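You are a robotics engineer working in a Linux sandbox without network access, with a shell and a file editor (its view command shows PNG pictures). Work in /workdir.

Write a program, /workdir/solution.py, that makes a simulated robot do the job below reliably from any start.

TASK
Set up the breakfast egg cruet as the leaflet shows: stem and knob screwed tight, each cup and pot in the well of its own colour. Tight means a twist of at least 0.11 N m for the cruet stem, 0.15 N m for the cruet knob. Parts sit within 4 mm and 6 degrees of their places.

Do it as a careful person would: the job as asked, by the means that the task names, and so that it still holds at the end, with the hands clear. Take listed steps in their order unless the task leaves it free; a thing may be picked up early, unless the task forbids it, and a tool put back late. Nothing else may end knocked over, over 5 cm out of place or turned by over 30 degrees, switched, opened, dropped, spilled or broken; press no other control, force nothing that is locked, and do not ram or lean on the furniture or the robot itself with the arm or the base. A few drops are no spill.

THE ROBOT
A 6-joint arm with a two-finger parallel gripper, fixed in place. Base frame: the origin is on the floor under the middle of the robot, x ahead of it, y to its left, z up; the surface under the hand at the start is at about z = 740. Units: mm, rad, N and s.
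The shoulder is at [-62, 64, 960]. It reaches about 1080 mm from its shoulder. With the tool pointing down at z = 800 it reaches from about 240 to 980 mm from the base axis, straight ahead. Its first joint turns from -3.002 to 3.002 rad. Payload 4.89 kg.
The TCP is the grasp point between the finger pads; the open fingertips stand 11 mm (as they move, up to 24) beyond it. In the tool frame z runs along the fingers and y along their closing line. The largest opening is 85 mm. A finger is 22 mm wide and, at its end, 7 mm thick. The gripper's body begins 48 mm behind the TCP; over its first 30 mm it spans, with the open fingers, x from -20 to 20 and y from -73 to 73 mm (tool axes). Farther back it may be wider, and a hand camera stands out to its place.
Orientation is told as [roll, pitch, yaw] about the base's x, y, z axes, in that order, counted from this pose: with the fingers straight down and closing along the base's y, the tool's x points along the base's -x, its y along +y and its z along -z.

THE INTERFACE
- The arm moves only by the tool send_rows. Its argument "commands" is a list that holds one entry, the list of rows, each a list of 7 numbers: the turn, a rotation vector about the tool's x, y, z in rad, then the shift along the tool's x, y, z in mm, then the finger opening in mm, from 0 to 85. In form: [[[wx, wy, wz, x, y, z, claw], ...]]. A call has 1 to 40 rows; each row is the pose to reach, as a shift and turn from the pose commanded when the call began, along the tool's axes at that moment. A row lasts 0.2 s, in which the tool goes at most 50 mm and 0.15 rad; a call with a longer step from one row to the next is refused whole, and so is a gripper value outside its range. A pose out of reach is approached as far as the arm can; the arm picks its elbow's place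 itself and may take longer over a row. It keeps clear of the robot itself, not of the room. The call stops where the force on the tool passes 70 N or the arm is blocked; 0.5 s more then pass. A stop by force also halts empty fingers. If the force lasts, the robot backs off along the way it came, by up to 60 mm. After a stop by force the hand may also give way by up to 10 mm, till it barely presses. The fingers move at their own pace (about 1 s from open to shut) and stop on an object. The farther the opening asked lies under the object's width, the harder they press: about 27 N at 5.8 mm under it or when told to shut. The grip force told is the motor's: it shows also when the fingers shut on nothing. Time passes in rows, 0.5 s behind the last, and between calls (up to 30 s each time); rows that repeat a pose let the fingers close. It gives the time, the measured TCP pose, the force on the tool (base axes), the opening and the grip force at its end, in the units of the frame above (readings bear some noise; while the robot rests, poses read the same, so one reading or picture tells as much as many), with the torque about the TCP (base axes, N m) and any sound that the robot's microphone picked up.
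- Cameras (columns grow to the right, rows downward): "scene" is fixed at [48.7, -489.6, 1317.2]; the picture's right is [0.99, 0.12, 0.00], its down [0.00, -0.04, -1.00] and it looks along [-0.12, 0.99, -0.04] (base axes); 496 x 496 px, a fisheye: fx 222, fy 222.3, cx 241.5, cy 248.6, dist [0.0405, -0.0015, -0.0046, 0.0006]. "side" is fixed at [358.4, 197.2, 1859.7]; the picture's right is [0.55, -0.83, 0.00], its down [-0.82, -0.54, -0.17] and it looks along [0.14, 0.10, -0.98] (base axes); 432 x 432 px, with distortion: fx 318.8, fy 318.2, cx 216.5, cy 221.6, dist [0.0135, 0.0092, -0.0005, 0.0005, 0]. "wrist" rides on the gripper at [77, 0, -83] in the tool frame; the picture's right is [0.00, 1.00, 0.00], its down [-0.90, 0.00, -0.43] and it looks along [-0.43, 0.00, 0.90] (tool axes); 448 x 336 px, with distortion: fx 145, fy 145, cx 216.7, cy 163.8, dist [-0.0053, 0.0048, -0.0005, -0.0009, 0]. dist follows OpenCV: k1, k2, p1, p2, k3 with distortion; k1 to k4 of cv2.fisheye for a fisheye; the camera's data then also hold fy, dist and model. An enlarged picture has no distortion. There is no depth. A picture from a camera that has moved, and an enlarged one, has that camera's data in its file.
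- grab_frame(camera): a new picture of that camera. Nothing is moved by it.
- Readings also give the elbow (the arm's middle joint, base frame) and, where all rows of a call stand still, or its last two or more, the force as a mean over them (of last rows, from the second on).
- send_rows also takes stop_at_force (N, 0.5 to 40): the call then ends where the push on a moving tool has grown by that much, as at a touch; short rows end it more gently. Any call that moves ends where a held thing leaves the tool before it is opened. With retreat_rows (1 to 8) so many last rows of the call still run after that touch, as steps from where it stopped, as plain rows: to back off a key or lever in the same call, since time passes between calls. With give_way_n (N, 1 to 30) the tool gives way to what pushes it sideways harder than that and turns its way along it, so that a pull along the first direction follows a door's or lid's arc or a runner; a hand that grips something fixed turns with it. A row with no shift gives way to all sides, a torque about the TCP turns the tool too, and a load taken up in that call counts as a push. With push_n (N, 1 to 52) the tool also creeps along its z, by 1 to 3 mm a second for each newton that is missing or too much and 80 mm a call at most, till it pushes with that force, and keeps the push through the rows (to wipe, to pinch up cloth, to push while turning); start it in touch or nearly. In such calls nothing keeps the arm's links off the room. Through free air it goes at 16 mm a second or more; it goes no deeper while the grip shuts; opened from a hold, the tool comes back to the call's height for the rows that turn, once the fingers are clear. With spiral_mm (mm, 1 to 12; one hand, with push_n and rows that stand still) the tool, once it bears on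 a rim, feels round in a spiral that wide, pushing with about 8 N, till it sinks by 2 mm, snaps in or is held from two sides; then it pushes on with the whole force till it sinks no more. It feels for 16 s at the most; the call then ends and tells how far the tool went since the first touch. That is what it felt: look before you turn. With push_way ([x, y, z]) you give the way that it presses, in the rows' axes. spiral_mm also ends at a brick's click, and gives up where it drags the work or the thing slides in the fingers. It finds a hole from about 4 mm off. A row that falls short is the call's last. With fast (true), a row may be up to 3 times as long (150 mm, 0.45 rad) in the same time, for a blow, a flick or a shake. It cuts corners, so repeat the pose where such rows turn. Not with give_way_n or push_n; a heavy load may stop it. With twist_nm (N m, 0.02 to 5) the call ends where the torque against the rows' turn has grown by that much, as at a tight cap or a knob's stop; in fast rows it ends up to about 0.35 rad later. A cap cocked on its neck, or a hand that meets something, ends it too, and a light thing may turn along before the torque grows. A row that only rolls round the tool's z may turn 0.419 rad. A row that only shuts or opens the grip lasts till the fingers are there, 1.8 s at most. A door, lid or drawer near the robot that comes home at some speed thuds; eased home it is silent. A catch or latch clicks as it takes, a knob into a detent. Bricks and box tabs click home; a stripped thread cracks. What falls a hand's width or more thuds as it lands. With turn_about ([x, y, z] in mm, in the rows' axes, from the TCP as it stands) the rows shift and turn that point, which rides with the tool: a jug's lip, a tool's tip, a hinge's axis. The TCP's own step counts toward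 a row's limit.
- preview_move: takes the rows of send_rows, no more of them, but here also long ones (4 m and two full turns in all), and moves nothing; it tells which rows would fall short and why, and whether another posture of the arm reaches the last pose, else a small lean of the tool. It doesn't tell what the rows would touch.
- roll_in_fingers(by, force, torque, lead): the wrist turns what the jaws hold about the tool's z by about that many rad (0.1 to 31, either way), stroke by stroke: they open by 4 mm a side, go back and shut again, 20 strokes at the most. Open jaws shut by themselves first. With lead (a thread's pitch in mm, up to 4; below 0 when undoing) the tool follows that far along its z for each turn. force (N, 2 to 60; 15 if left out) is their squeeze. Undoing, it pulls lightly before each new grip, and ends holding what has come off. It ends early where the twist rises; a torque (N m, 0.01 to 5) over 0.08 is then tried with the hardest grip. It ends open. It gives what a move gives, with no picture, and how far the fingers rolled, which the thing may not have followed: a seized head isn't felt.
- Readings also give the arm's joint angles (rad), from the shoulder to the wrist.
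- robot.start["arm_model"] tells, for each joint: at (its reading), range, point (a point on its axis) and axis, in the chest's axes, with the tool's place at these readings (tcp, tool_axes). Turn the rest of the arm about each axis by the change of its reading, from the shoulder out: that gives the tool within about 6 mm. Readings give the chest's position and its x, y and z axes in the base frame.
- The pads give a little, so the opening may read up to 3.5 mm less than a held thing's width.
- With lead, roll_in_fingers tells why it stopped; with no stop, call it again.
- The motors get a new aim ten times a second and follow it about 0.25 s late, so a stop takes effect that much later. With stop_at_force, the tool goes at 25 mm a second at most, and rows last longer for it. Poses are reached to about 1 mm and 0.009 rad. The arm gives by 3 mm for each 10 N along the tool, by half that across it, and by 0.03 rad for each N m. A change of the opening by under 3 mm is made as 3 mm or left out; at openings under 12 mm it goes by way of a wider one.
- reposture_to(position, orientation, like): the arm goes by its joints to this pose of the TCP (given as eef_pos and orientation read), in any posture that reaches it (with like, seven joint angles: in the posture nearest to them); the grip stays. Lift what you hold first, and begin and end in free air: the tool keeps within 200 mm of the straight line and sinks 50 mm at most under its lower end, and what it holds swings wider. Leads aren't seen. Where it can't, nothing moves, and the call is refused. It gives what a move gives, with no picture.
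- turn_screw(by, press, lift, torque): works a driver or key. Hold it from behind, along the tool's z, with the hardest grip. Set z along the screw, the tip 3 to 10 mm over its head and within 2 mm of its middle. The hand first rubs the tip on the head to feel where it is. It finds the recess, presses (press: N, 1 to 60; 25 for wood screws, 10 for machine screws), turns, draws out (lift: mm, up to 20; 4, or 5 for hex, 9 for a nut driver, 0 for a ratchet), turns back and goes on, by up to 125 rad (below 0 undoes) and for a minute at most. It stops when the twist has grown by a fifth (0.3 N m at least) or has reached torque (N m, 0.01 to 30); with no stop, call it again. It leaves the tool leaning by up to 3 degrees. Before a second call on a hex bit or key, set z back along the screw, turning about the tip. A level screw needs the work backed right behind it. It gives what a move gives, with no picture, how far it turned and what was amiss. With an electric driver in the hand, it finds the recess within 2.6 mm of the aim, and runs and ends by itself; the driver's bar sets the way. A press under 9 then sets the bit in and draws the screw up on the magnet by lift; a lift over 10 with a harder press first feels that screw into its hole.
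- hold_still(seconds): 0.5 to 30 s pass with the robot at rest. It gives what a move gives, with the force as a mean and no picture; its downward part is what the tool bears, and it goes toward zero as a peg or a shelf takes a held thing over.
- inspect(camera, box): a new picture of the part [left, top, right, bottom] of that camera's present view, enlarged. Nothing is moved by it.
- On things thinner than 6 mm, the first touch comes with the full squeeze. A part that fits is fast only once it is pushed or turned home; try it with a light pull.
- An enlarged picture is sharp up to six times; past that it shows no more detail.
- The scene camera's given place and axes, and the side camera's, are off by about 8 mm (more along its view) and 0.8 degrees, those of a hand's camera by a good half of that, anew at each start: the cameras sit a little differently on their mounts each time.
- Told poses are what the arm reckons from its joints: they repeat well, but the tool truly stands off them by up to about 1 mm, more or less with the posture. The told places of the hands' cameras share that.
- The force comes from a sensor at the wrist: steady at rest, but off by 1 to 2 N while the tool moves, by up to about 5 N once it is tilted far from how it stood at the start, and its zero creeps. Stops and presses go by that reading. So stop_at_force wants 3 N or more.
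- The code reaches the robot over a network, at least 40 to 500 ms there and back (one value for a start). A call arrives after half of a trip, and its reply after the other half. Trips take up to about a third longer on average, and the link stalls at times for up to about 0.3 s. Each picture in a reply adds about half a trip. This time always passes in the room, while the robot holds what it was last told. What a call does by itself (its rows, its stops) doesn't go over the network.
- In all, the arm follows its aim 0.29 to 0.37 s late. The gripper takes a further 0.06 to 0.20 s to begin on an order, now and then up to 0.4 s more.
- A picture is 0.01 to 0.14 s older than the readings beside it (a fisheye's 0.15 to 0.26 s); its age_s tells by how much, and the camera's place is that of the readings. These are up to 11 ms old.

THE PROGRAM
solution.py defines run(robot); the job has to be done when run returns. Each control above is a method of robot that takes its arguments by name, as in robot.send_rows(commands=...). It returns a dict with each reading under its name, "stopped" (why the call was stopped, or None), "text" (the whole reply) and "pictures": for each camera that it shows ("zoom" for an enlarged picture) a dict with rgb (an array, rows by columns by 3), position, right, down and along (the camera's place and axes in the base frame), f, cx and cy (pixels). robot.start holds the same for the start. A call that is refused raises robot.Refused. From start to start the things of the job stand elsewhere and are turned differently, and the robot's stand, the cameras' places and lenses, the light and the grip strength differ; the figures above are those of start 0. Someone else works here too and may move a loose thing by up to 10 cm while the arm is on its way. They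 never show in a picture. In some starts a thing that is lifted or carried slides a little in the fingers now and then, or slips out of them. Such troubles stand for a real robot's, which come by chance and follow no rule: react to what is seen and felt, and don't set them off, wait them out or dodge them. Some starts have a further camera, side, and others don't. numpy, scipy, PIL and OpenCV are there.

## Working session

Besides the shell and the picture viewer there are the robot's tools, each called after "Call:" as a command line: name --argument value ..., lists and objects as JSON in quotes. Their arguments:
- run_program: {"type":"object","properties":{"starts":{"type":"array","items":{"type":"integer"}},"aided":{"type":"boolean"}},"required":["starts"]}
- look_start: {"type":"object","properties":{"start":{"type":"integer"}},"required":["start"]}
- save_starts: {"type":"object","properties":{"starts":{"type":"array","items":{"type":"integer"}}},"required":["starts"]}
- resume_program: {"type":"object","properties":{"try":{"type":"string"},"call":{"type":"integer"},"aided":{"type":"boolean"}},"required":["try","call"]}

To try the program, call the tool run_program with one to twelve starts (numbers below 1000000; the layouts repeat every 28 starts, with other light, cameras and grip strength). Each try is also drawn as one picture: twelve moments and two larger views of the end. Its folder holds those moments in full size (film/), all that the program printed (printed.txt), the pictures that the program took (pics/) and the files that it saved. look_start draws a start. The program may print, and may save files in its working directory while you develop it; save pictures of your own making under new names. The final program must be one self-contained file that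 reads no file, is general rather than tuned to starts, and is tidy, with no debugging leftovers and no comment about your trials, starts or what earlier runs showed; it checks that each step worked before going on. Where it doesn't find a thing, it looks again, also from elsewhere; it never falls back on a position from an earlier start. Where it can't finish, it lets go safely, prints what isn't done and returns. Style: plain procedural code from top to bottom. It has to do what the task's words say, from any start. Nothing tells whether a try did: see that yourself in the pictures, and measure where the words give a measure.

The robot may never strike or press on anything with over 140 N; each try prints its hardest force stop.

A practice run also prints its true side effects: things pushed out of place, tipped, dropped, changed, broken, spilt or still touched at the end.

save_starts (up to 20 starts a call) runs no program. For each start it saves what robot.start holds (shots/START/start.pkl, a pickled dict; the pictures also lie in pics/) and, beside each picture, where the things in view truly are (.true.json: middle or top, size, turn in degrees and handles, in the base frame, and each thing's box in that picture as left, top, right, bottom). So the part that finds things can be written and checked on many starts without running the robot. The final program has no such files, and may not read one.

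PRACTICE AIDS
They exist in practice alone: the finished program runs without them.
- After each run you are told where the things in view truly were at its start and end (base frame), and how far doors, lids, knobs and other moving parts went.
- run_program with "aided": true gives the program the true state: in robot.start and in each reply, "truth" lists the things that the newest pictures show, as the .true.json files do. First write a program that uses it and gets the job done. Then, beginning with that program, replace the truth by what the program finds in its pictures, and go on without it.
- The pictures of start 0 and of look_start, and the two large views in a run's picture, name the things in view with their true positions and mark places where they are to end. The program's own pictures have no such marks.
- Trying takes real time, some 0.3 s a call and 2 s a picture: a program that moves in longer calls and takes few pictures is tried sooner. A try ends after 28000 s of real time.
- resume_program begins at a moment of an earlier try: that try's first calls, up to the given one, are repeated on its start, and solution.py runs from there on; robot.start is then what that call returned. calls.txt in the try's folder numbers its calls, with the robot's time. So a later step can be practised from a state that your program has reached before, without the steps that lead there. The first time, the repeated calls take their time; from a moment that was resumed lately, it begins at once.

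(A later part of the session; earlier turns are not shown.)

```bash
cd /workdir && cat src/b_vision.py
```

```text
# ---------------------------------------------------------------- geometry

def unit(v):
    return v / np.maximum(np.linalg.norm(v, axis=-1, keepdims=True), 1e-9)


def turn(rotvec):
    return Rotation.from_rotvec(rotvec).as_matrix()


def heading(angle):
    return np.stack([np.cos(angle), np.sin(angle), np.zeros_like(angle, dtype=float)], -1)


def bearing(v):
    return np.arctan2(v[..., 1], v[..., 0])


def wrap(angle, period=2 * np.pi):
    return (angle + period / 2) % period - period / 2


def span(a, b):
    """Horizontal distance."""
    return np.linalg.norm((a - b)[..., :2], axis=-1)


def thing_at(kind, place, axes=LEVEL):
    return Record(kind=kind, place=np.array(place, float), axes=axes, score=0.0, lost=False)


def others(job, *spared):
    """The things whose places are known, without the spared ones."""
    return [thing for thing in job.things if thing not in spared and not thing.lost]


def on(thing, x, y, z):
    """A point of the thing's own frame."""
    return thing.place + thing.axes @ np.array([x, y, z], float)


def middle_of(part):
    return on(part, 0, 0, PROFILES[part.kind][-1][1] / 2)


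def tilt_of(part):
    return np.arccos(min(1.0, part.axes[2, 2]))


def upright(axes):
    return turn(bearing(axes[:, 0]) * UP)


def foot_height(kind, tilt):
    """How high the middle of its foot is when a part rests on a level top at this tilt."""
    radii, heights = np.array(PROFILES[kind]).T
    return (radii * abs(np.sin(tilt)) - heights * np.cos(tilt)).max()


def grid(centre, radius, step):
    """Level points round a centre."""
    ticks = np.arange(-(radius // step), radius // step + 1) * step
    x, y = [m.ravel() for m in np.meshgrid(ticks, ticks)]
    return centre + np.column_stack([x, y, 0 * x])[np.hypot(x, y) <= radius]


# ---------------------------------------------------------------- outlines
# An outline is an array of rows (point, tangent) in a thing's own frame.

def circle(centre, radius, spacing):
    out = heading(np.linspace(0, 2 * np.pi, max(12, int(2 * np.pi * radius / spacing)), endpoint=False))
    return np.hstack([np.asarray(centre, float) + radius * out, np.cross(UP, out)])


def polygon(corners, spacing):
    corners = np.array(corners, float)
    runs = np.roll(corners, -1, 0) - corners
    ends = np.cumsum(np.linalg.norm(runs, axis=1))
    marks = np.arange(spacing / 2, ends[-1], spacing)
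    side = np.searchsorted(ends, marks)
    tangents = unit(runs[side])
    return np.hstack([corners[side] + runs[side] - (ends[side] - marks)[:, None] * tangents, tangents])


def slab(half_x, half_y, corner, height, spacing):
    """The top edge of a board with round corners."""
    out = heading(np.add.outer(np.arange(4) * np.pi / 2, np.linspace(0.01, 1.56, 7)).ravel())
    return polygon(np.sign(out) * [half_x - corner, half_y - corner, 0] + corner * out + height * UP, spacing)


def hidden_by(profile, points, eye):
    """Which points a body of revolution, standing at the origin, hides from the eye."""
    radii, heights = np.array(profile[1:-1], float).T
    trail = points[:, None] + unit(eye - points)[:, None] * np.geomspace(1.5, 150, 40)[:, None]
    room = np.interp(trail[..., 2], heights + 1e-3 * np.arange(len(heights)), radii, left=-1, right=-1)
    return (np.hypot(trail[..., 0], trail[..., 1]) < room - 0.35).any(1)


def revolved(profile, eye, spacing):
    """The silhouette and the creases of a body of revolution that stands at the origin."""
    corners = np.array(profile, float)
    runs = np.diff(corners, axis=0)
    normals = unit(runs[:, ::-1] * [1, -1])
    distance = max(np.hypot(eye[0], eye[1]), 1e-6)
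    rows = []
    for start, run, (nr, nz) in zip(corners, runs, normals):
        cosine = (nr * start[0] + nz * (start[1] - eye[2])) / (nr * distance) if nr > 1e-6 else 2
        if abs(cosine) < 1:
            count = max(1, int(np.linalg.norm(run) / spacing))
            along = start + (np.arange(count)[:, None] + 0.5) / count * run
            for out in heading(bearing(eye) + np.arccos(cosine) * np.array([1, -1])):
                tangent = np.tile(unit(run[0] * out + run[1] * UP), (count, 1))
                rows.append(np.hstack([along[:, :1] * out + along[:, 1:] * UP, tangent]))
    for (radius, height), below, above in zip(corners[1:-1], normals[:-1], normals[1:]):
        ring = circle([0, 0, height], radius, spacing)
        out = np.cross(ring[:, 3:], UP)
        faces = [((eye - ring[:, :3]) * (n[0] * out + n[1] * UP)).sum(1) > 0 for n in (below, above)]
        convex = below[0] * above[1] - below[1] * above[0] > 0
        sharp = below @ above < 0.85
        rows.append(ring[(faces[0] & faces[1] & sharp) | ((faces[0] ^ faces[1]) & convex)])
    return np.vstack(rows)


def bowl(eye, spacing):
    """The rim of a spoon's bowl, which is half an ellipsoid, and the silhouette of its back."""
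    middle, size = np.array([0, -2.5, 100]), np.array([11, 5, 16])
    ring = heading(np.linspace(0, 2 * np.pi, 32, endpoint=False))[:, :2]
    across = np.linalg.svd([(eye - middle) / size])[2][1:]
    back = polygon(middle + size * (ring @ across), spacing)
    return np.vstack([polygon(middle + size * (ring @ LEVEL[::2]), spacing), back[back[:, 1] > -1]])


def outline_of(kind, eye, spacing):
    """The edges of a thing that an eye at this place of the thing's frame can see."""
    wells = [circle([*at, DECK], 24.6, spacing) for at in CUP_WELLS]
    wells += [circle([*at, DECK], 22.6, spacing) for at in POT_WELLS]
    if kind == "wells":
        return np.vstack(wells)
    if kind == "base":
        return np.vstack(wells + [slab(145, 85, 46, DECK, 2 * spacing)])
    if kind == "tray":
        dents = [circle([x, y, 18], 20, spacing) for x in (-38, 38) for y in (-38, 38)]
        return np.vstack(dents + [slab(70, 70, 16, 18, spacing)])
    if kind == "rack":
        foot = slab(105, 30, 1, 4, spacing)
        return np.vstack([slab(105, 15.5, 1, 84, spacing), foot[(foot[:, 1] * eye[1] > 0) | (abs(eye[1]) < 0.3 * eye[2])]])
    if kind == "leaflet":
        return polygon([(0, -211, 0), (0, 211, 0), (146, 211, 263), (146, -211, 263)], spacing)
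    if kind == "holes":
        rows = np.vstack([circle([*at, 8], 4.6, spacing / 2) for at in RING_HOLES] + [circle([0, 0, 8], 43, spacing)])
        return rows[~hidden_by(PROFILES["ring"], rows[:, :3], eye)]
    if kind == "head":
        rows = outline_of("spoon", eye, spacing)
        return rows[rows[:, 2] > 69]
    rows = revolved(PROFILES[kind], eye, spacing)
    if kind == "cup" and eye[2] > 46:
        rows = np.vstack([rows, circle([0, 0, 46], 22.5, spacing)])
    if kind == "spoon":
        rows = np.vstack([rows, bowl(eye, spacing)])
    return rows[~hidden_by(PROFILES[kind], rows[:, :3], eye)]


@lru_cache(maxsize=4000)
def rough_outline(kind, way):
    """About sixty outline points, as seen from a direction."""
    rows = outline_of(kind, 350 * unit(np.array(way, float)), 2.0)
    return rows[::max(1, len(rows) // (60 if kind in PROFILES else 120))].astype(np.float32)


# ---------------------------------------------------------------- pictures

def mount(view, correction):
    """Puts the view's camera at its told place, corrected by (shift, turn) in its own axes."""
    view.eye = view.told_eye + view.told_axes @ correction[:3]
    view.axes = view.told_axes @ turn(correction[3:])
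    return view


def project(view, points):
    q = (points - view.eye) @ view.axes
    return q[..., :2] / np.maximum(q[..., 2:], 1.0) * view.f + view.centre


def flatten(view, points, tangents):
    """Picture places of outline points, and the outline's unit normals there."""
    uv = project(view, points)
    return uv, unit(project(view, points + 0.2 * tangents) - uv)[:, ::-1] * [1, -1]


def sample(image, uv):
    flat = uv.reshape(-1, 2).astype(np.float32)
    count = len(flat)
    flat = np.concatenate([flat, np.zeros((1024 - count % 1024, 2), np.float32)]).reshape(-1, 1024, 2)
    values = cv2.remap(image, flat, None, cv2.INTER_LINEAR)
    return values.reshape(-1, *image.shape[2:])[:count].reshape(uv.shape[:-1] + image.shape[2:])


def shows(view, points):
    """Which points are in the picture and not behind a finger."""
    return sample(view.free, project(view, points)) > 250


def edge_map(view, blur):
    """Per pixel: (cos, sin) of twice an edge's direction, times its clearness, and 1 where the view is free."""
    image = cv2.GaussianBlur(view.rgb.astype(np.float32), (0, 0), blur)
    dx, dy = cv2.Sobel(image, -1, 1, 0) / 8, cv2.Sobel(image, -1, 0, 1) / 8
    xx, xy, yy = (dx * dx).sum(2), (dx * dy).sum(2), (dy * dy).sum(2)
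    level = xx + yy + 20 * np.percentile(xx + yy, 25) + (0.015 * image.mean() / blur) ** 2 * 3
    free = (view.free > 250).astype(np.float32)
    return np.dstack([(xx - yy) / level * free, 2 * xy / level * free, free])


def match(view, edges, kind, places, axes):
    """For each place: how well the thing's outline lies on edges (-1 to 1), and the share of it in view."""
    scores, shares = np.zeros(len(places)), np.zeros(len(places))
    ways = np.rint(unit(view.eye - places) @ axes * 5).astype(int)
    codes = (ways + 5) @ [121, 11, 1]
    size = np.array(view.free.shape[::-1]) / 2
    codes[(np.abs(project(view, places) - size) > size * (1.2 if kind in PROFILES else 2)).any(1)] = -1
    for code in np.unique(codes[codes >= 0]):
        group = np.flatnonzero(codes == code)
        rows = rough_outline(kind, tuple(ways[group[0]]))
        points, tangents = rows[:, :3] @ axes.T, rows[:, 3:] @ axes.T
        nx, ny = flatten(view, places[group].mean(0) + points, tangents)[1].T.astype(np.float32)
        q = ((places[group] - view.eye) @ view.axes).astype(np.float32)[:, None] + (points @ view.axes).astype(np.float32)
        found = sample(edges, q[..., :2] * (view.f / np.maximum(q[..., 2:], 1.0)) + view.centre.astype(np.float32))
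        seen = found[..., 2].sum(1)
        scores[group] = (found[..., 0] @ (nx * nx - ny * ny) + found[..., 1] @ (2 * nx * ny)) / np.maximum(seen, 1)
        shares[group] = seen / len(rows)
    return scores, shares


def visible_outline(view, thing, others):
    """Points and tangents of the thing's outline that neither the fingers nor other parts hide."""
    eye = (view.eye - thing.place) @ thing.axes
    rows = outline_of(thing.kind, eye, max(1.0, 3 * np.linalg.norm(eye) / view.f))
    points, tangents = thing.place + rows[:, :3] @ thing.axes.T, rows[:, 3:] @ thing.axes.T
    keep = shows(view, points)
    for other in others:
        if other.kind in PROFILES and 0 < np.linalg.norm(other.place - thing.place) < 250:
            local, eye = (points - other.place) @ other.axes, (view.eye - other.place) @ other.axes
            keep &= ~hidden_by([(r + 1, h) for r, h in PROFILES[other.kind]], local, eye)
    return points[keep], tangents[keep]


def nearest_edges(view, uv, normals, reach):
    """Signed distance (pixels) along each normal to the best edge nearby, and that edge's weight."""
    image = cv2.GaussianBlur(view.rgb.astype(np.float32), (0, 0), 0.9)
    steps = np.arange(-np.ceil(reach) - 2, np.ceil(reach) + 2.1, 0.25)
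    along = normals[:, ::-1] * [1, -1]
    lines = sum(sample(image, (uv + k * along)[:, None] + steps[:, None] * normals[:, None]) for k in (-1, 0, 1)) / 3
    slopes, steps = np.linalg.norm(lines[:, 4:] - lines[:, :-4], axis=2), steps[2:-2]
    peaks = (slopes >= np.roll(slopes, 1, 1)) & (slopes >= np.roll(slopes, -1, 1)) & (np.abs(steps) <= reach)
    merit = peaks * np.sqrt(slopes) * np.exp(-(steps / reach) ** 2)
    best = merit.argmax(1)
    top = slopes[np.arange(len(uv)), best] * (merit.max(1) > 0)
    crest = np.clip(slopes - 0.7 * top[:, None], 0, None) * (np.abs(steps - steps[best, None]) < 1.3)
    return crest @ steps / (crest.sum(1) + 1e-9), top ** 2 / (top ** 2 + (0.04 * image.mean() + 1) ** 2)


def refine(views, thing, spread, others=(), frame=LEVEL, reach=3.0):
    """A copy of the thing, moved so that its outline lies on the edges; its score is the share that does.

    The spread is the room to move: shifts along the frame's axes, then turns about them.
    """
    thing = Record(**vars(thing))
    spread, moved = np.array(spread, float), np.zeros(6)
    for shrink in (1.0, 0.7, 0.5, 0.35, 0.25):
        slopes, offsets, weights, widths = [], [], [], []
        for view in views:
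            points, tangents = visible_outline(view, thing, others)
            if len(points) < 8:
                continue
            uv, normals = flatten(view, points, tangents)
            pixels = max(2.0, shrink * reach * view.f / np.linalg.norm(thing.place - view.eye))
            offset, weight = nearest_edges(view, uv, normals, pixels)
            motions = list(frame.T) + [np.cross(axis, points - thing.place) for axis in frame.T]
            slopes.append(np.column_stack([((project(view, points + 1e-3 * m) - uv) * normals).sum(1) * 1e3
                                           for m in motions]) * spread)
            offsets.append(offset)
            weights.append(weight)
            widths.append(np.full(len(uv), pixels / 3))
        if not slopes:
            thing.score = 0.0
            return thing
        slopes, offsets, weights, widths = map(np.concatenate, (slopes, offsets, weights, widths))
        step = np.zeros(6)
        for _ in range(6):
            trust = weights / (1 + ((offsets - slopes @ step) / widths) ** 2) ** 2 * 0.3
            step = np.linalg.solve(slopes.T * trust @ slopes + np.eye(6), slopes.T * trust @ offsets - moved)
        moved += step
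        thing.place = thing.place + frame @ (step * spread)[:3]
        thing.axes = turn(frame @ (step * spread)[3:]) @ thing.axes
    thing.score = np.mean(weights * (np.abs(offsets - slopes @ step) < 1.2))
    return thing
```

```bash
cd /workdir && cat build.py edit.py; ls; cat dev_inject.py; cat lg.sh
```

```text
import glob,sys,re
src=''.join(open(f).read() for f in sorted(glob.glob('/workdir/src/*.py')))
if sys.argv[1:2]==['final']:
    src=''.join(l for l in src.splitlines(True) if not l.lstrip().startswith('note('))
else:
    src+=open('/workdir/devtail.py').read()
    for f in sys.argv[1:]: src+=open(f).read()
compile(src,'solution.py','exec')
open('/workdir/solution.py','w').write(src)
print(len(src.splitlines()),'lines')
def sub(f,*pairs):
    f='/workdir/src/'+{'a':'a_head','b':'b_vision','c':'c_arm','d':'d_scene','e':'e_task'}[f]+'.py'
    s=open(f).read()
    for a,b in pairs:
        assert s.count(a)==1,(a,s.count(a))
        s=s.replace(a,b)
    open(f,'w').write(s)
def redo(f,name,text):
    """replaces a whole function"""
    import re
    f='/workdir/src/'+{'a':'a_head','b':'b_vision','c':'c_arm','d':'d_scene','e':'e_task'}[f]+'.py'
    s=open(f).read()
    m=re.search(r'^def '+name+r'\(.*?(?=^\S|\Z)',s,re.S|re.M); assert m,name
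    tail=m.group(0)[len(m.group(0).rstrip('\n')):]
    s=s[:m.start()]+(text.strip('\n')+tail if text else '')+s[m.end():]
    open(f,'w').write(s)
__pycache__
build.py
c0.npy
calib_dev.py
dev_drop.py
dev_exp.py
dev_inject.py
dev_off.py
dev_preview.py
dev_survey.py
dev_twist.py
devlib.py
devtail.py
dv.py
edit.py
eggs.py
ev.py
lg.sh
mock.py
pics
rect.py
runs
score.py
sheet.py
shots
slides.py
solution.py
src
src_014
src_018
src_020
src_022
start0
t1.py
t10.py
t11.py
t12.py
t13.py
t14.py
t15.py
t16.py
t17.py
t18.py
t19.py
t2.py
t20.py
t21.py
t22.py
t23.py
t24.py
t25.py
t26.py
t27.py
t3.py
t4.py
t5.py
t6.py
t7.py
t8.py
t9.py
truth.py
v
vw.py
vw2.py


# drops made by opening the fingers, to test the recovery
_follow, _plan, _DROPS = follow, {}, 4


def follow(job, poses, **options):
    part = job.held
    if part and job.opening == 0 and abs(job.gap - GRIPS[part.grip][1]) < 3:
        if not _plan:
            rng = _S.rng = np.random.default_rng(int(abs(job.base.place[0]) * 100))
            for k in rng.permutation(17)[:_DROPS]:
                _plan[k] = rng.choice(["lift", "travel", "lower"], p=[0.2, 0.7, 0.1])
            note("plan", str(_plan))
        k = job.parts.index(part)
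        phase = {12.0: "lift", 4.0: "lower", None: "travel"}[options.get("stop_at_force")]
        if _plan.get(k) == phase and (phase != "travel" or len(poses) > 8 and len(poses) != 45):
            _plan[k] = None
            n = int(_S.rng.uniform(0.3 if phase == "lift" else 0.05, 0.95 if phase != "lower" else 0.4) * len(poses))
            if n > 10:
                _follow(job, poses[:n - 10], **options)
            batch = np.array(poses[max(0, n - 10):n + (3 if phase == "travel" else 1)])
            rows = np.c_[Rotation.from_matrix(job.axes.T @ tool_axes(batch)).as_rotvec(), (batch[:, :3] - job.pose[:3]) @ job.axes, np.zeros(len(batch))]
            if phase == "travel":
                rows[-3:, 6] = GRIPS[part.grip][1] + 16.0
            read(job, job.robot.send_rows(commands=[rows.tolist()], **options))
            if phase != "travel":
                set_opening(job, GRIPS[part.grip][1] + 10)
                _follow(job, line(job.pose, shifted(job.pose, 45 * UP), 10.0))
            read(job, job.robot.hold_still(seconds=1.0))
            set_opening(job, 0)
            note("INJECTED", phase, title(part), part.place, job.gap)
            job.stopped = "the held thing left the tool"
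            return False
    return _follow(job, poses, **options)
#!/bin/bash
# lg.sh run [from-call to-call]
grep -v " best \| things \|as was asked" runs/$1/log.txt | awk -v a=${2:-0} -v b=${3:-9999} '{c=substr($1,2)+0; if (c>=a && c<=b || $1!~/^c[0-9]/) print}' | sed 's/  */ /g; s/\[ /[/g; s/ \]/]/g; s/; the commanded pose.*//; s/| true-seen/|/; s/\.\]/]/g; s/\. / /g; s/-0\b\([] ]\)/0\1/g' | cut -c1-230
```

```bash
cd /workdir && cp -r src src_023 && cat devtail.py vw.py vw2.py mock.py; grep -h "LOST" runs/023*/log.txt | cut -c1-120
```

```text
# ================================================================ development wrapper
import pickle as _pickle, time as _time, traceback as _tb, os as _os
np.set_printoptions(suppress=True, linewidth=250, precision=2)
_S = Record(calls=0, t=0.0, truth={}, log=None, k=0, job=None, t0=_time.time())


def _fmt(a):
    if isinstance(a, Record) and hasattr(a, "kind"):
        return "<%s %s yaw %.1f s %.2f>" % (a.kind, np.round(a.place, 1), np.degrees(bearing(a.axes[:, 0])), a.score)
    if isinstance(a, (float, np.floating)):
        return "%.2f" % a
    return str(a)[:160]


def _true_near(thing):
    word = {"holes": "ring"}.get(thing.kind, thing.kind)
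    T = [t for t in _S.now if t["name"].endswith(word)]
    if not T or word not in PROFILES and word != "base":
        return ""
    half = {"base": 15, "spoon": 58, "cup": 23, "ring": 10, "egg": 27.7}.get(word) or max(h for r, h in PROFILES[word]) / 2
    mid = on(thing, 0, 0, half)
    t = min(T, key=lambda t: np.linalg.norm(mid - t["centre"]))
    return "| true-seen %s tilt %s yaw %s" % (np.round(t["centre"] - mid, 1), t.get("tilt"), t.get("yaw"))


def note(*args, **kw):
    try:
        _note(*args, **kw)
    except Exception:
        print("NOTE FAILED", _tb.format_exc()[-300:], file=_S.log, flush=True)


def _note(*args, view=None, thing=None):
    extra = ""
    if view is not None:
        _S.k += 1
        v = dict(vars(view)); v["rgb"] = cv2.imencode(".png", view.rgb)[1]; v["free"] = cv2.imencode(".png", view.free)[1]
        job = _S.job
        _pickle.dump((_S.k, [_fmt(a) for a in args[:2]], v, {k: getattr(thing, k) for k in ("kind", "place", "axes", "score")},
                      [{k: getattr(t, k) for k in ("kind", "place", "axes", "lost")} for t in others(job)], job.pose, job.gap, _S.now), _S.views)
        _S.views.flush()
        extra = "#%d %s" % (_S.k, _true_near(thing))
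    print("c%d t%.0f" % (_S.calls, _S.t), *map(_fmt, args), extra, file=_S.log, flush=True)


class _Proxy:
    def __init__(self, robot):
        self._robot, self.start, self.Refused = robot, robot.start, robot.Refused

    def __getattr__(self, name):
        def call(**kw):
            reply = getattr(self._robot, name)(**kw)
            _S.calls += 1
            _S.t = reply.get("time_s", _S.t)
            _S.now = reply.get("truth") or []
            if isinstance(_S.now, dict):
                _S.now = _S.now.get("things", [])
            text = reply.get("text", "")
            odd = [l for l in text.split("\n") if any(w in l for w in ("sound", "heard", "out of reach", "slip", "thud", "crack", "blocked")) or "stopped" in l and not any(w in l for w in ("torque", "as was asked"))]
            if odd:
                note("!!", name, *odd)
            print(_S.calls, name, {k: (v if k != "commands" else (len(v[0]), np.round(v[0][-1], 2).tolist())) for k, v in kw.items()},
                  "->", text.replace("\n", " | ")[:900], file=_S.full, flush=True)
            if _S.now:
                print(_S.calls, [(t["name"], t["centre"], t.get("tilt"), t.get("yaw")) for t in _S.now], file=_S.truths, flush=True)
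            return reply
        return call


_run, _read = run, read


def read(job, reply):
    _S.job = job
    _read(job, reply)


def run(robot):
    _S.log, _S.full, _S.truths, _S.views, _S.now = open("log.txt", "w"), open("full.txt", "w"), open("truths.txt", "w"), open("views.pkl", "wb"), []
    try:
        _run(_Proxy(robot))
    except Exception:
        print(_tb.format_exc(), file=_S.log, flush=True)
        print(_tb.format_exc()[-300:])
    note("end; real seconds", _time.time() - _S.t0, "cpu", _time.process_time())
from dv import *
def load(run):
    out={}
    with open(f'/workdir/runs/{run}/views.pkl','rb') as f:
        while True:
            try: k,args,v,t,things,pose,gap,tr=pickle.load(f)
            except Exception: break
            v=Record(**v); v.rgb=cv2.imdecode(v.rgb,-1); v.free=cv2.imdecode(v.free,-1)
            out[k]=Record(k=k,what=args[0],name=args[1],view=v,thing=Record(lost=False,**t),things=[Record(**{"lost":False,**x}) for x in things],pose=pose,gap=gap,truth=tr)
    return out
if __name__=='__main__':
    ims=[]
    for a in sys.argv[1:]:
        run,ks=a.split(':'); L=load(run)
        for k in ks.split(','):
            r=L[int(k)]; im=draw(r.view,[r.thing],1,flip=True); cv2.putText(im,'%s #%s %s'%(run[4:],k,r.what),(4,14),0,.5,(0,255,255),1); ims.append(im)
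    sheet(ims,'v/a.png',min(4,len(ims)),.85 if len(ims)>3 else 1)
from vw import *
# vw2.py scale cols run:k,k ...  (overlay drawn thin)
sc=float(sys.argv[1]); cols=int(sys.argv[2]); ims=[]
for a in sys.argv[3:]:
    run,ks=a.split(':'); L=load(run)
    for k in ks.split(','):
        r=L[int(k)]; v=r.view
        uv=project(v,visible_outline(v,r.thing,())[0]); c=(uv.min(0)+uv.max(0))/2; h=max(np.ptp(uv,axis=0).max()/2+12,40)
        z=sc/(2*h); M=np.array([[-z,0,sc/2+z*c[0]],[0,-z,sc/2+z*c[1]]])
        im=cv2.warpAffine(v.rgb[...,::-1].copy(),M,(int(sc),int(sc)),flags=cv2.INTER_CUBIC)
        for u in (uv@M[:,:2].T+M[:,2])[::2]: cv2.circle(im,tuple((u*16).astype(int).tolist()),12,(0,255,0),-1,cv2.LINE_AA,4)
        cv2.putText(im,'%s #%s %s'%(run[9:],k,r.what),(4,14),0,.5,(0,255,255),1); ims.append(im)
sheet(ims,'v/a.png',cols,1)
"""kinematic mock: control flow and planning with perfect sight, with random drops"""
import dv,sys,traceback
from dv import *
G=dv.__dict__
LOG=[]
def note(*a,**k):
    if a[0]=='best' and a[1]<0: LOG.append('m%.0f/%.0f'%(a[1],np.degrees(a[2][4])))
    if a[0] in ('STUCK','STOPPED','BAD GRIP','LOST'): LOG.append(' '.join(str(x) for x in a[:3 if a[0]=='STUCK' else 2])[:70])
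G['note']=note
class Robot:
    class Refused(Exception): pass
    def __init__(s,pose): s.p=pose[:3].copy(); s.R=tool_axes(pose); s.yaw=pose[3]; s.gap=85; s.held=None; s.rows=0
    def reply(s,stopped=None):
        yaw=s.yaw+wrap(bearing(s.R[:,1])-np.pi/2-s.yaw); s.yaw=yaw
        return {'eef_pos':s.p.copy(),'orientation':Rotation.from_matrix(s.R@np.diag([-1.,1,-1])).as_euler('xyz'),'joint angles':[yaw,0],'finger_gap':s.gap,'stopped':stopped,'wrist_force':[0,0,0]}
    def hold_still(s,seconds): return s.reply()
    def roll_in_fingers(s,**k):
        t=s.held; s.held=None; s.gap=35; st=site_of(s.job,t.part); t.place,t.axes=st.place,st.axes; return s.reply('twist')
    def drop(s):
        t=s.held; s.held=None; s.gap=s.job.opening; k=t.kind
        for _ in range(200):
            tilt=FALLEN[k]*(rng.random()<.75 or k=='spoon')*(k!='ring'); ax=turn(rng.uniform(0,7)*UP)@turn([0,tilt,0])@turn(np.pi/2*UP)
            c=np.r_[t.place[:2]+rng.normal(0,45+_,2),TABLE]; q=thing_at(k,c+foot_height(k,tilt)*UP,ax)
            pts=np.array([on(q,0,0,h) for h in np.linspace(0,116 if k=='spoon' else PROFILES[k][-1][1],6)]); r=max(PROFILES[k])[0]
            oth=[o.true if hasattr(o,'true') else o for o in s.job.things if o is not t.part]
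            if room_at(pts,oth).min()>r+1: break
            b=np.abs((pts-s.job.base.place)@s.job.base.axes)
            if b[:,0].max()<125 and b[:,1].max()<70 and room_at(pts,[o for o in oth if o.kind!='base']).min()>r+1: q.place[2]+=DECK; break
        t.place,t.axes=q.place,q.axes; LOG.append('[drop %s t%.0f r%.0f z%.0f room %.0f]'%(k,np.degrees(tilt),span(c,SHOULDER),q.place[2],room_at(pts,[o for o in oth if o.kind!='base' or q.place[2]<TABLE+foot_height(k,tilt)+1]).min()-r))
    def send_rows(s,commands,stop_at_force=None,twist_nm=None,**k):
        if twist_nm: return s.reply('the torque grew')
        p0,R0=s.p.copy(),s.R.copy(); assert len(commands[0])<=40
        for row in commands[0]:
            s.rows+=1
            p,R=p0+R0@row[3:6],R0@turn(np.array(row[:3]))
            assert np.linalg.norm(p-s.p)<=50 and Rotation.from_matrix(s.R.T@R).magnitude()<=.15,('step',np.linalg.norm(p-s.p),Rotation.from_matrix(s.R.T@R).magnitude())
            assert 0<=row[6]<=85
            t=s.held
            if t and stop_at_force:
                foot=p+R@t.rel[0]; st=site_of(s.job,t.part); floor=TABLE+foot_height(t.kind,tilt_of(t))
                if span(foot,st.place)<5 and t.kind!='spoon':
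                    floor=st.place[2]+t.part.rest
                    if t.kind in THREADED and t.place[2]<floor-.5 and p[2]>s.p[2]: return s.reply('force')
                if foot[2]<floor and p[2]<s.p[2]: return s.reply('force')
            s.p,s.R=p,R; s.reply()
            if t:
                t.place,t.axes=p+R@t.rel[0],R@t.rel[1]
                if row[6]>1 and row[6]!=37:
                    s.held=None; st=site_of(s.job,t.part)
                    if span(t.place,st.place)<5: t.place,t.axes=st.place,st.axes
                    elif t.kind=='spoon' and tilt_of(t)<.2: t.place=on(s.job.rack,*t.part.home)
                    elif tilt_of(t)<.2: t.place[2]=TABLE; t.axes=upright(t.axes)
                elif not stop_at_force and not t.dropped and t.place[2]>800 and rng.random()<P: t.dropped=True; s.drop(); return s.reply('left')
            if not s.held:
                s.gap=row[6]
                if row[6] in (0,37):
                    pad=p+R[:,2]*18
                    for q in s.job.parts:
                        t=q.true
                        if not q.fixed and np.linalg.norm(on(t,0,0,GRIPS[q.grip][0])-pad)<14: s.held=t; s.gap=GRIPS[q.grip][1]; t.rel=((t.place-p)@R,R.T@t.axes)
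                        elif q.fixed and q.kind in THREADED and np.linalg.norm(on(t,0,0,GRIPS[q.grip][0])-pad)<14: s.gap=GRIPS[q.grip][1]
        return s.reply()
def same(thing,score=.9): r=Record(**vars(thing)); r.score=score; return r
def confirm_(job,part):
    if np.linalg.norm(part.true.place-part.place)>9: part.lost=True; return False
    return True
G.update(look=lambda *a:None,refine=lambda v,t,*a,**k:same(t),search=lambda v,k,p,t,*a:thing_at(k,p[len(p)//2],t[len(t)//2]),confirm=confirm_,
  likely_poses=lambda job,v,part,c,r:[same(thing_at(part.kind,part.true.place,part.true.axes),.9 if span(middle_of(part.true),c)<r else .1)],
  shows_seated=lambda job,part,v:in_seat(job,part,part.true))
P=float(sys.argv[1])
for seed in map(int,sys.argv[2:]):
    s=seed%28; rng=np.random.default_rng(seed); LOG.clear(); t0=time.time()
    things=[Record(**{**t,'lost':False}) for t in pickle.load(open(f'v/things{s}.pkl','rb'))]
    base,leaf,rack,tray=things[:4]
    if rack.axes[:,1]@(rack.place-SHOULDER)<0: rack.axes=turn(np.pi*UP)@rack.axes
    robot=Robot(np.r_[base.place[:2]*.8,1150,bearing(base.place),0]); robot.start={**robot.reply(),'pictures':{'wrist':0}}
    G['lens_of']=lambda *a:Record(eye=np.array([77,0,-83.]),axes=LEVEL,f=145,centre=np.array([216,163]))
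    def survey_(job):
        robot.job=job; job.base,job.leaflet,job.rack=base,leaf,rack; job.things=things[:4]+job.parts; pool=things[4:]
        job.wells=dict(zip(('red','yellow','green','blue','white','black'),CUP_WELLS+POT_WELLS))
        for p in job.parts[:-4]:
            t=[t for t in pool if t.kind==p.kind and t.colour==p.colour][0]; pool.remove(t); p.place,p.lost=np.r_[t.place[:2],TABLE],False
        for p,h in zip(job.parts[-4:],RACK_HOLES): p.home,p.axes=(*h,14),rack.axes; rack_spoon(job,p)
        for p in job.parts: p.true=thing_at(p.kind,p.place,p.axes); p.true.part=p; p.true.dropped=False
        job.footprints=np.float32([t.place[:2] for t in job.things])
    G['survey']=survey_
    try: run(robot)
    except Exception: traceback.print_exc()
    print(seed,' '.join(l for l in LOG if not l.startswith('LOST')),'tries',[p.tries for p in robot.job.parts],'rows',robot.rows,'%.0fs'%(time.time()-t0),flush=True)
c108 t344 LOST knob 0.00 [752.7  -12.9  940.5   -0.26   0.  ] 
c444 t1260 LOST spoon 0.00 [470.   679.1  903.     2.56   0.21] 
c358 t1002 LOST spoon 1.70 [ 420.8   306.3  1004.8     2.2     0.21] 
c157 t439 LOST knob 0.00 [625.7  207.8  939.7    1.17  -0.  ] 
c99 t342 LOST ring 0.00 [566.9  313.8  942.1   -0.35   0.  ] 
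c330 t1030 LOST egg 36.70 [963.8  154.9  866.6    0.     0.21] 
c347 t1076 LOST egg 36.40 [999.7  165.4  802.7    0.09   0.21] 
c54 t125 LOST stem 5.70 [883.6 182.9 854.3   0.   -0. ] 
```

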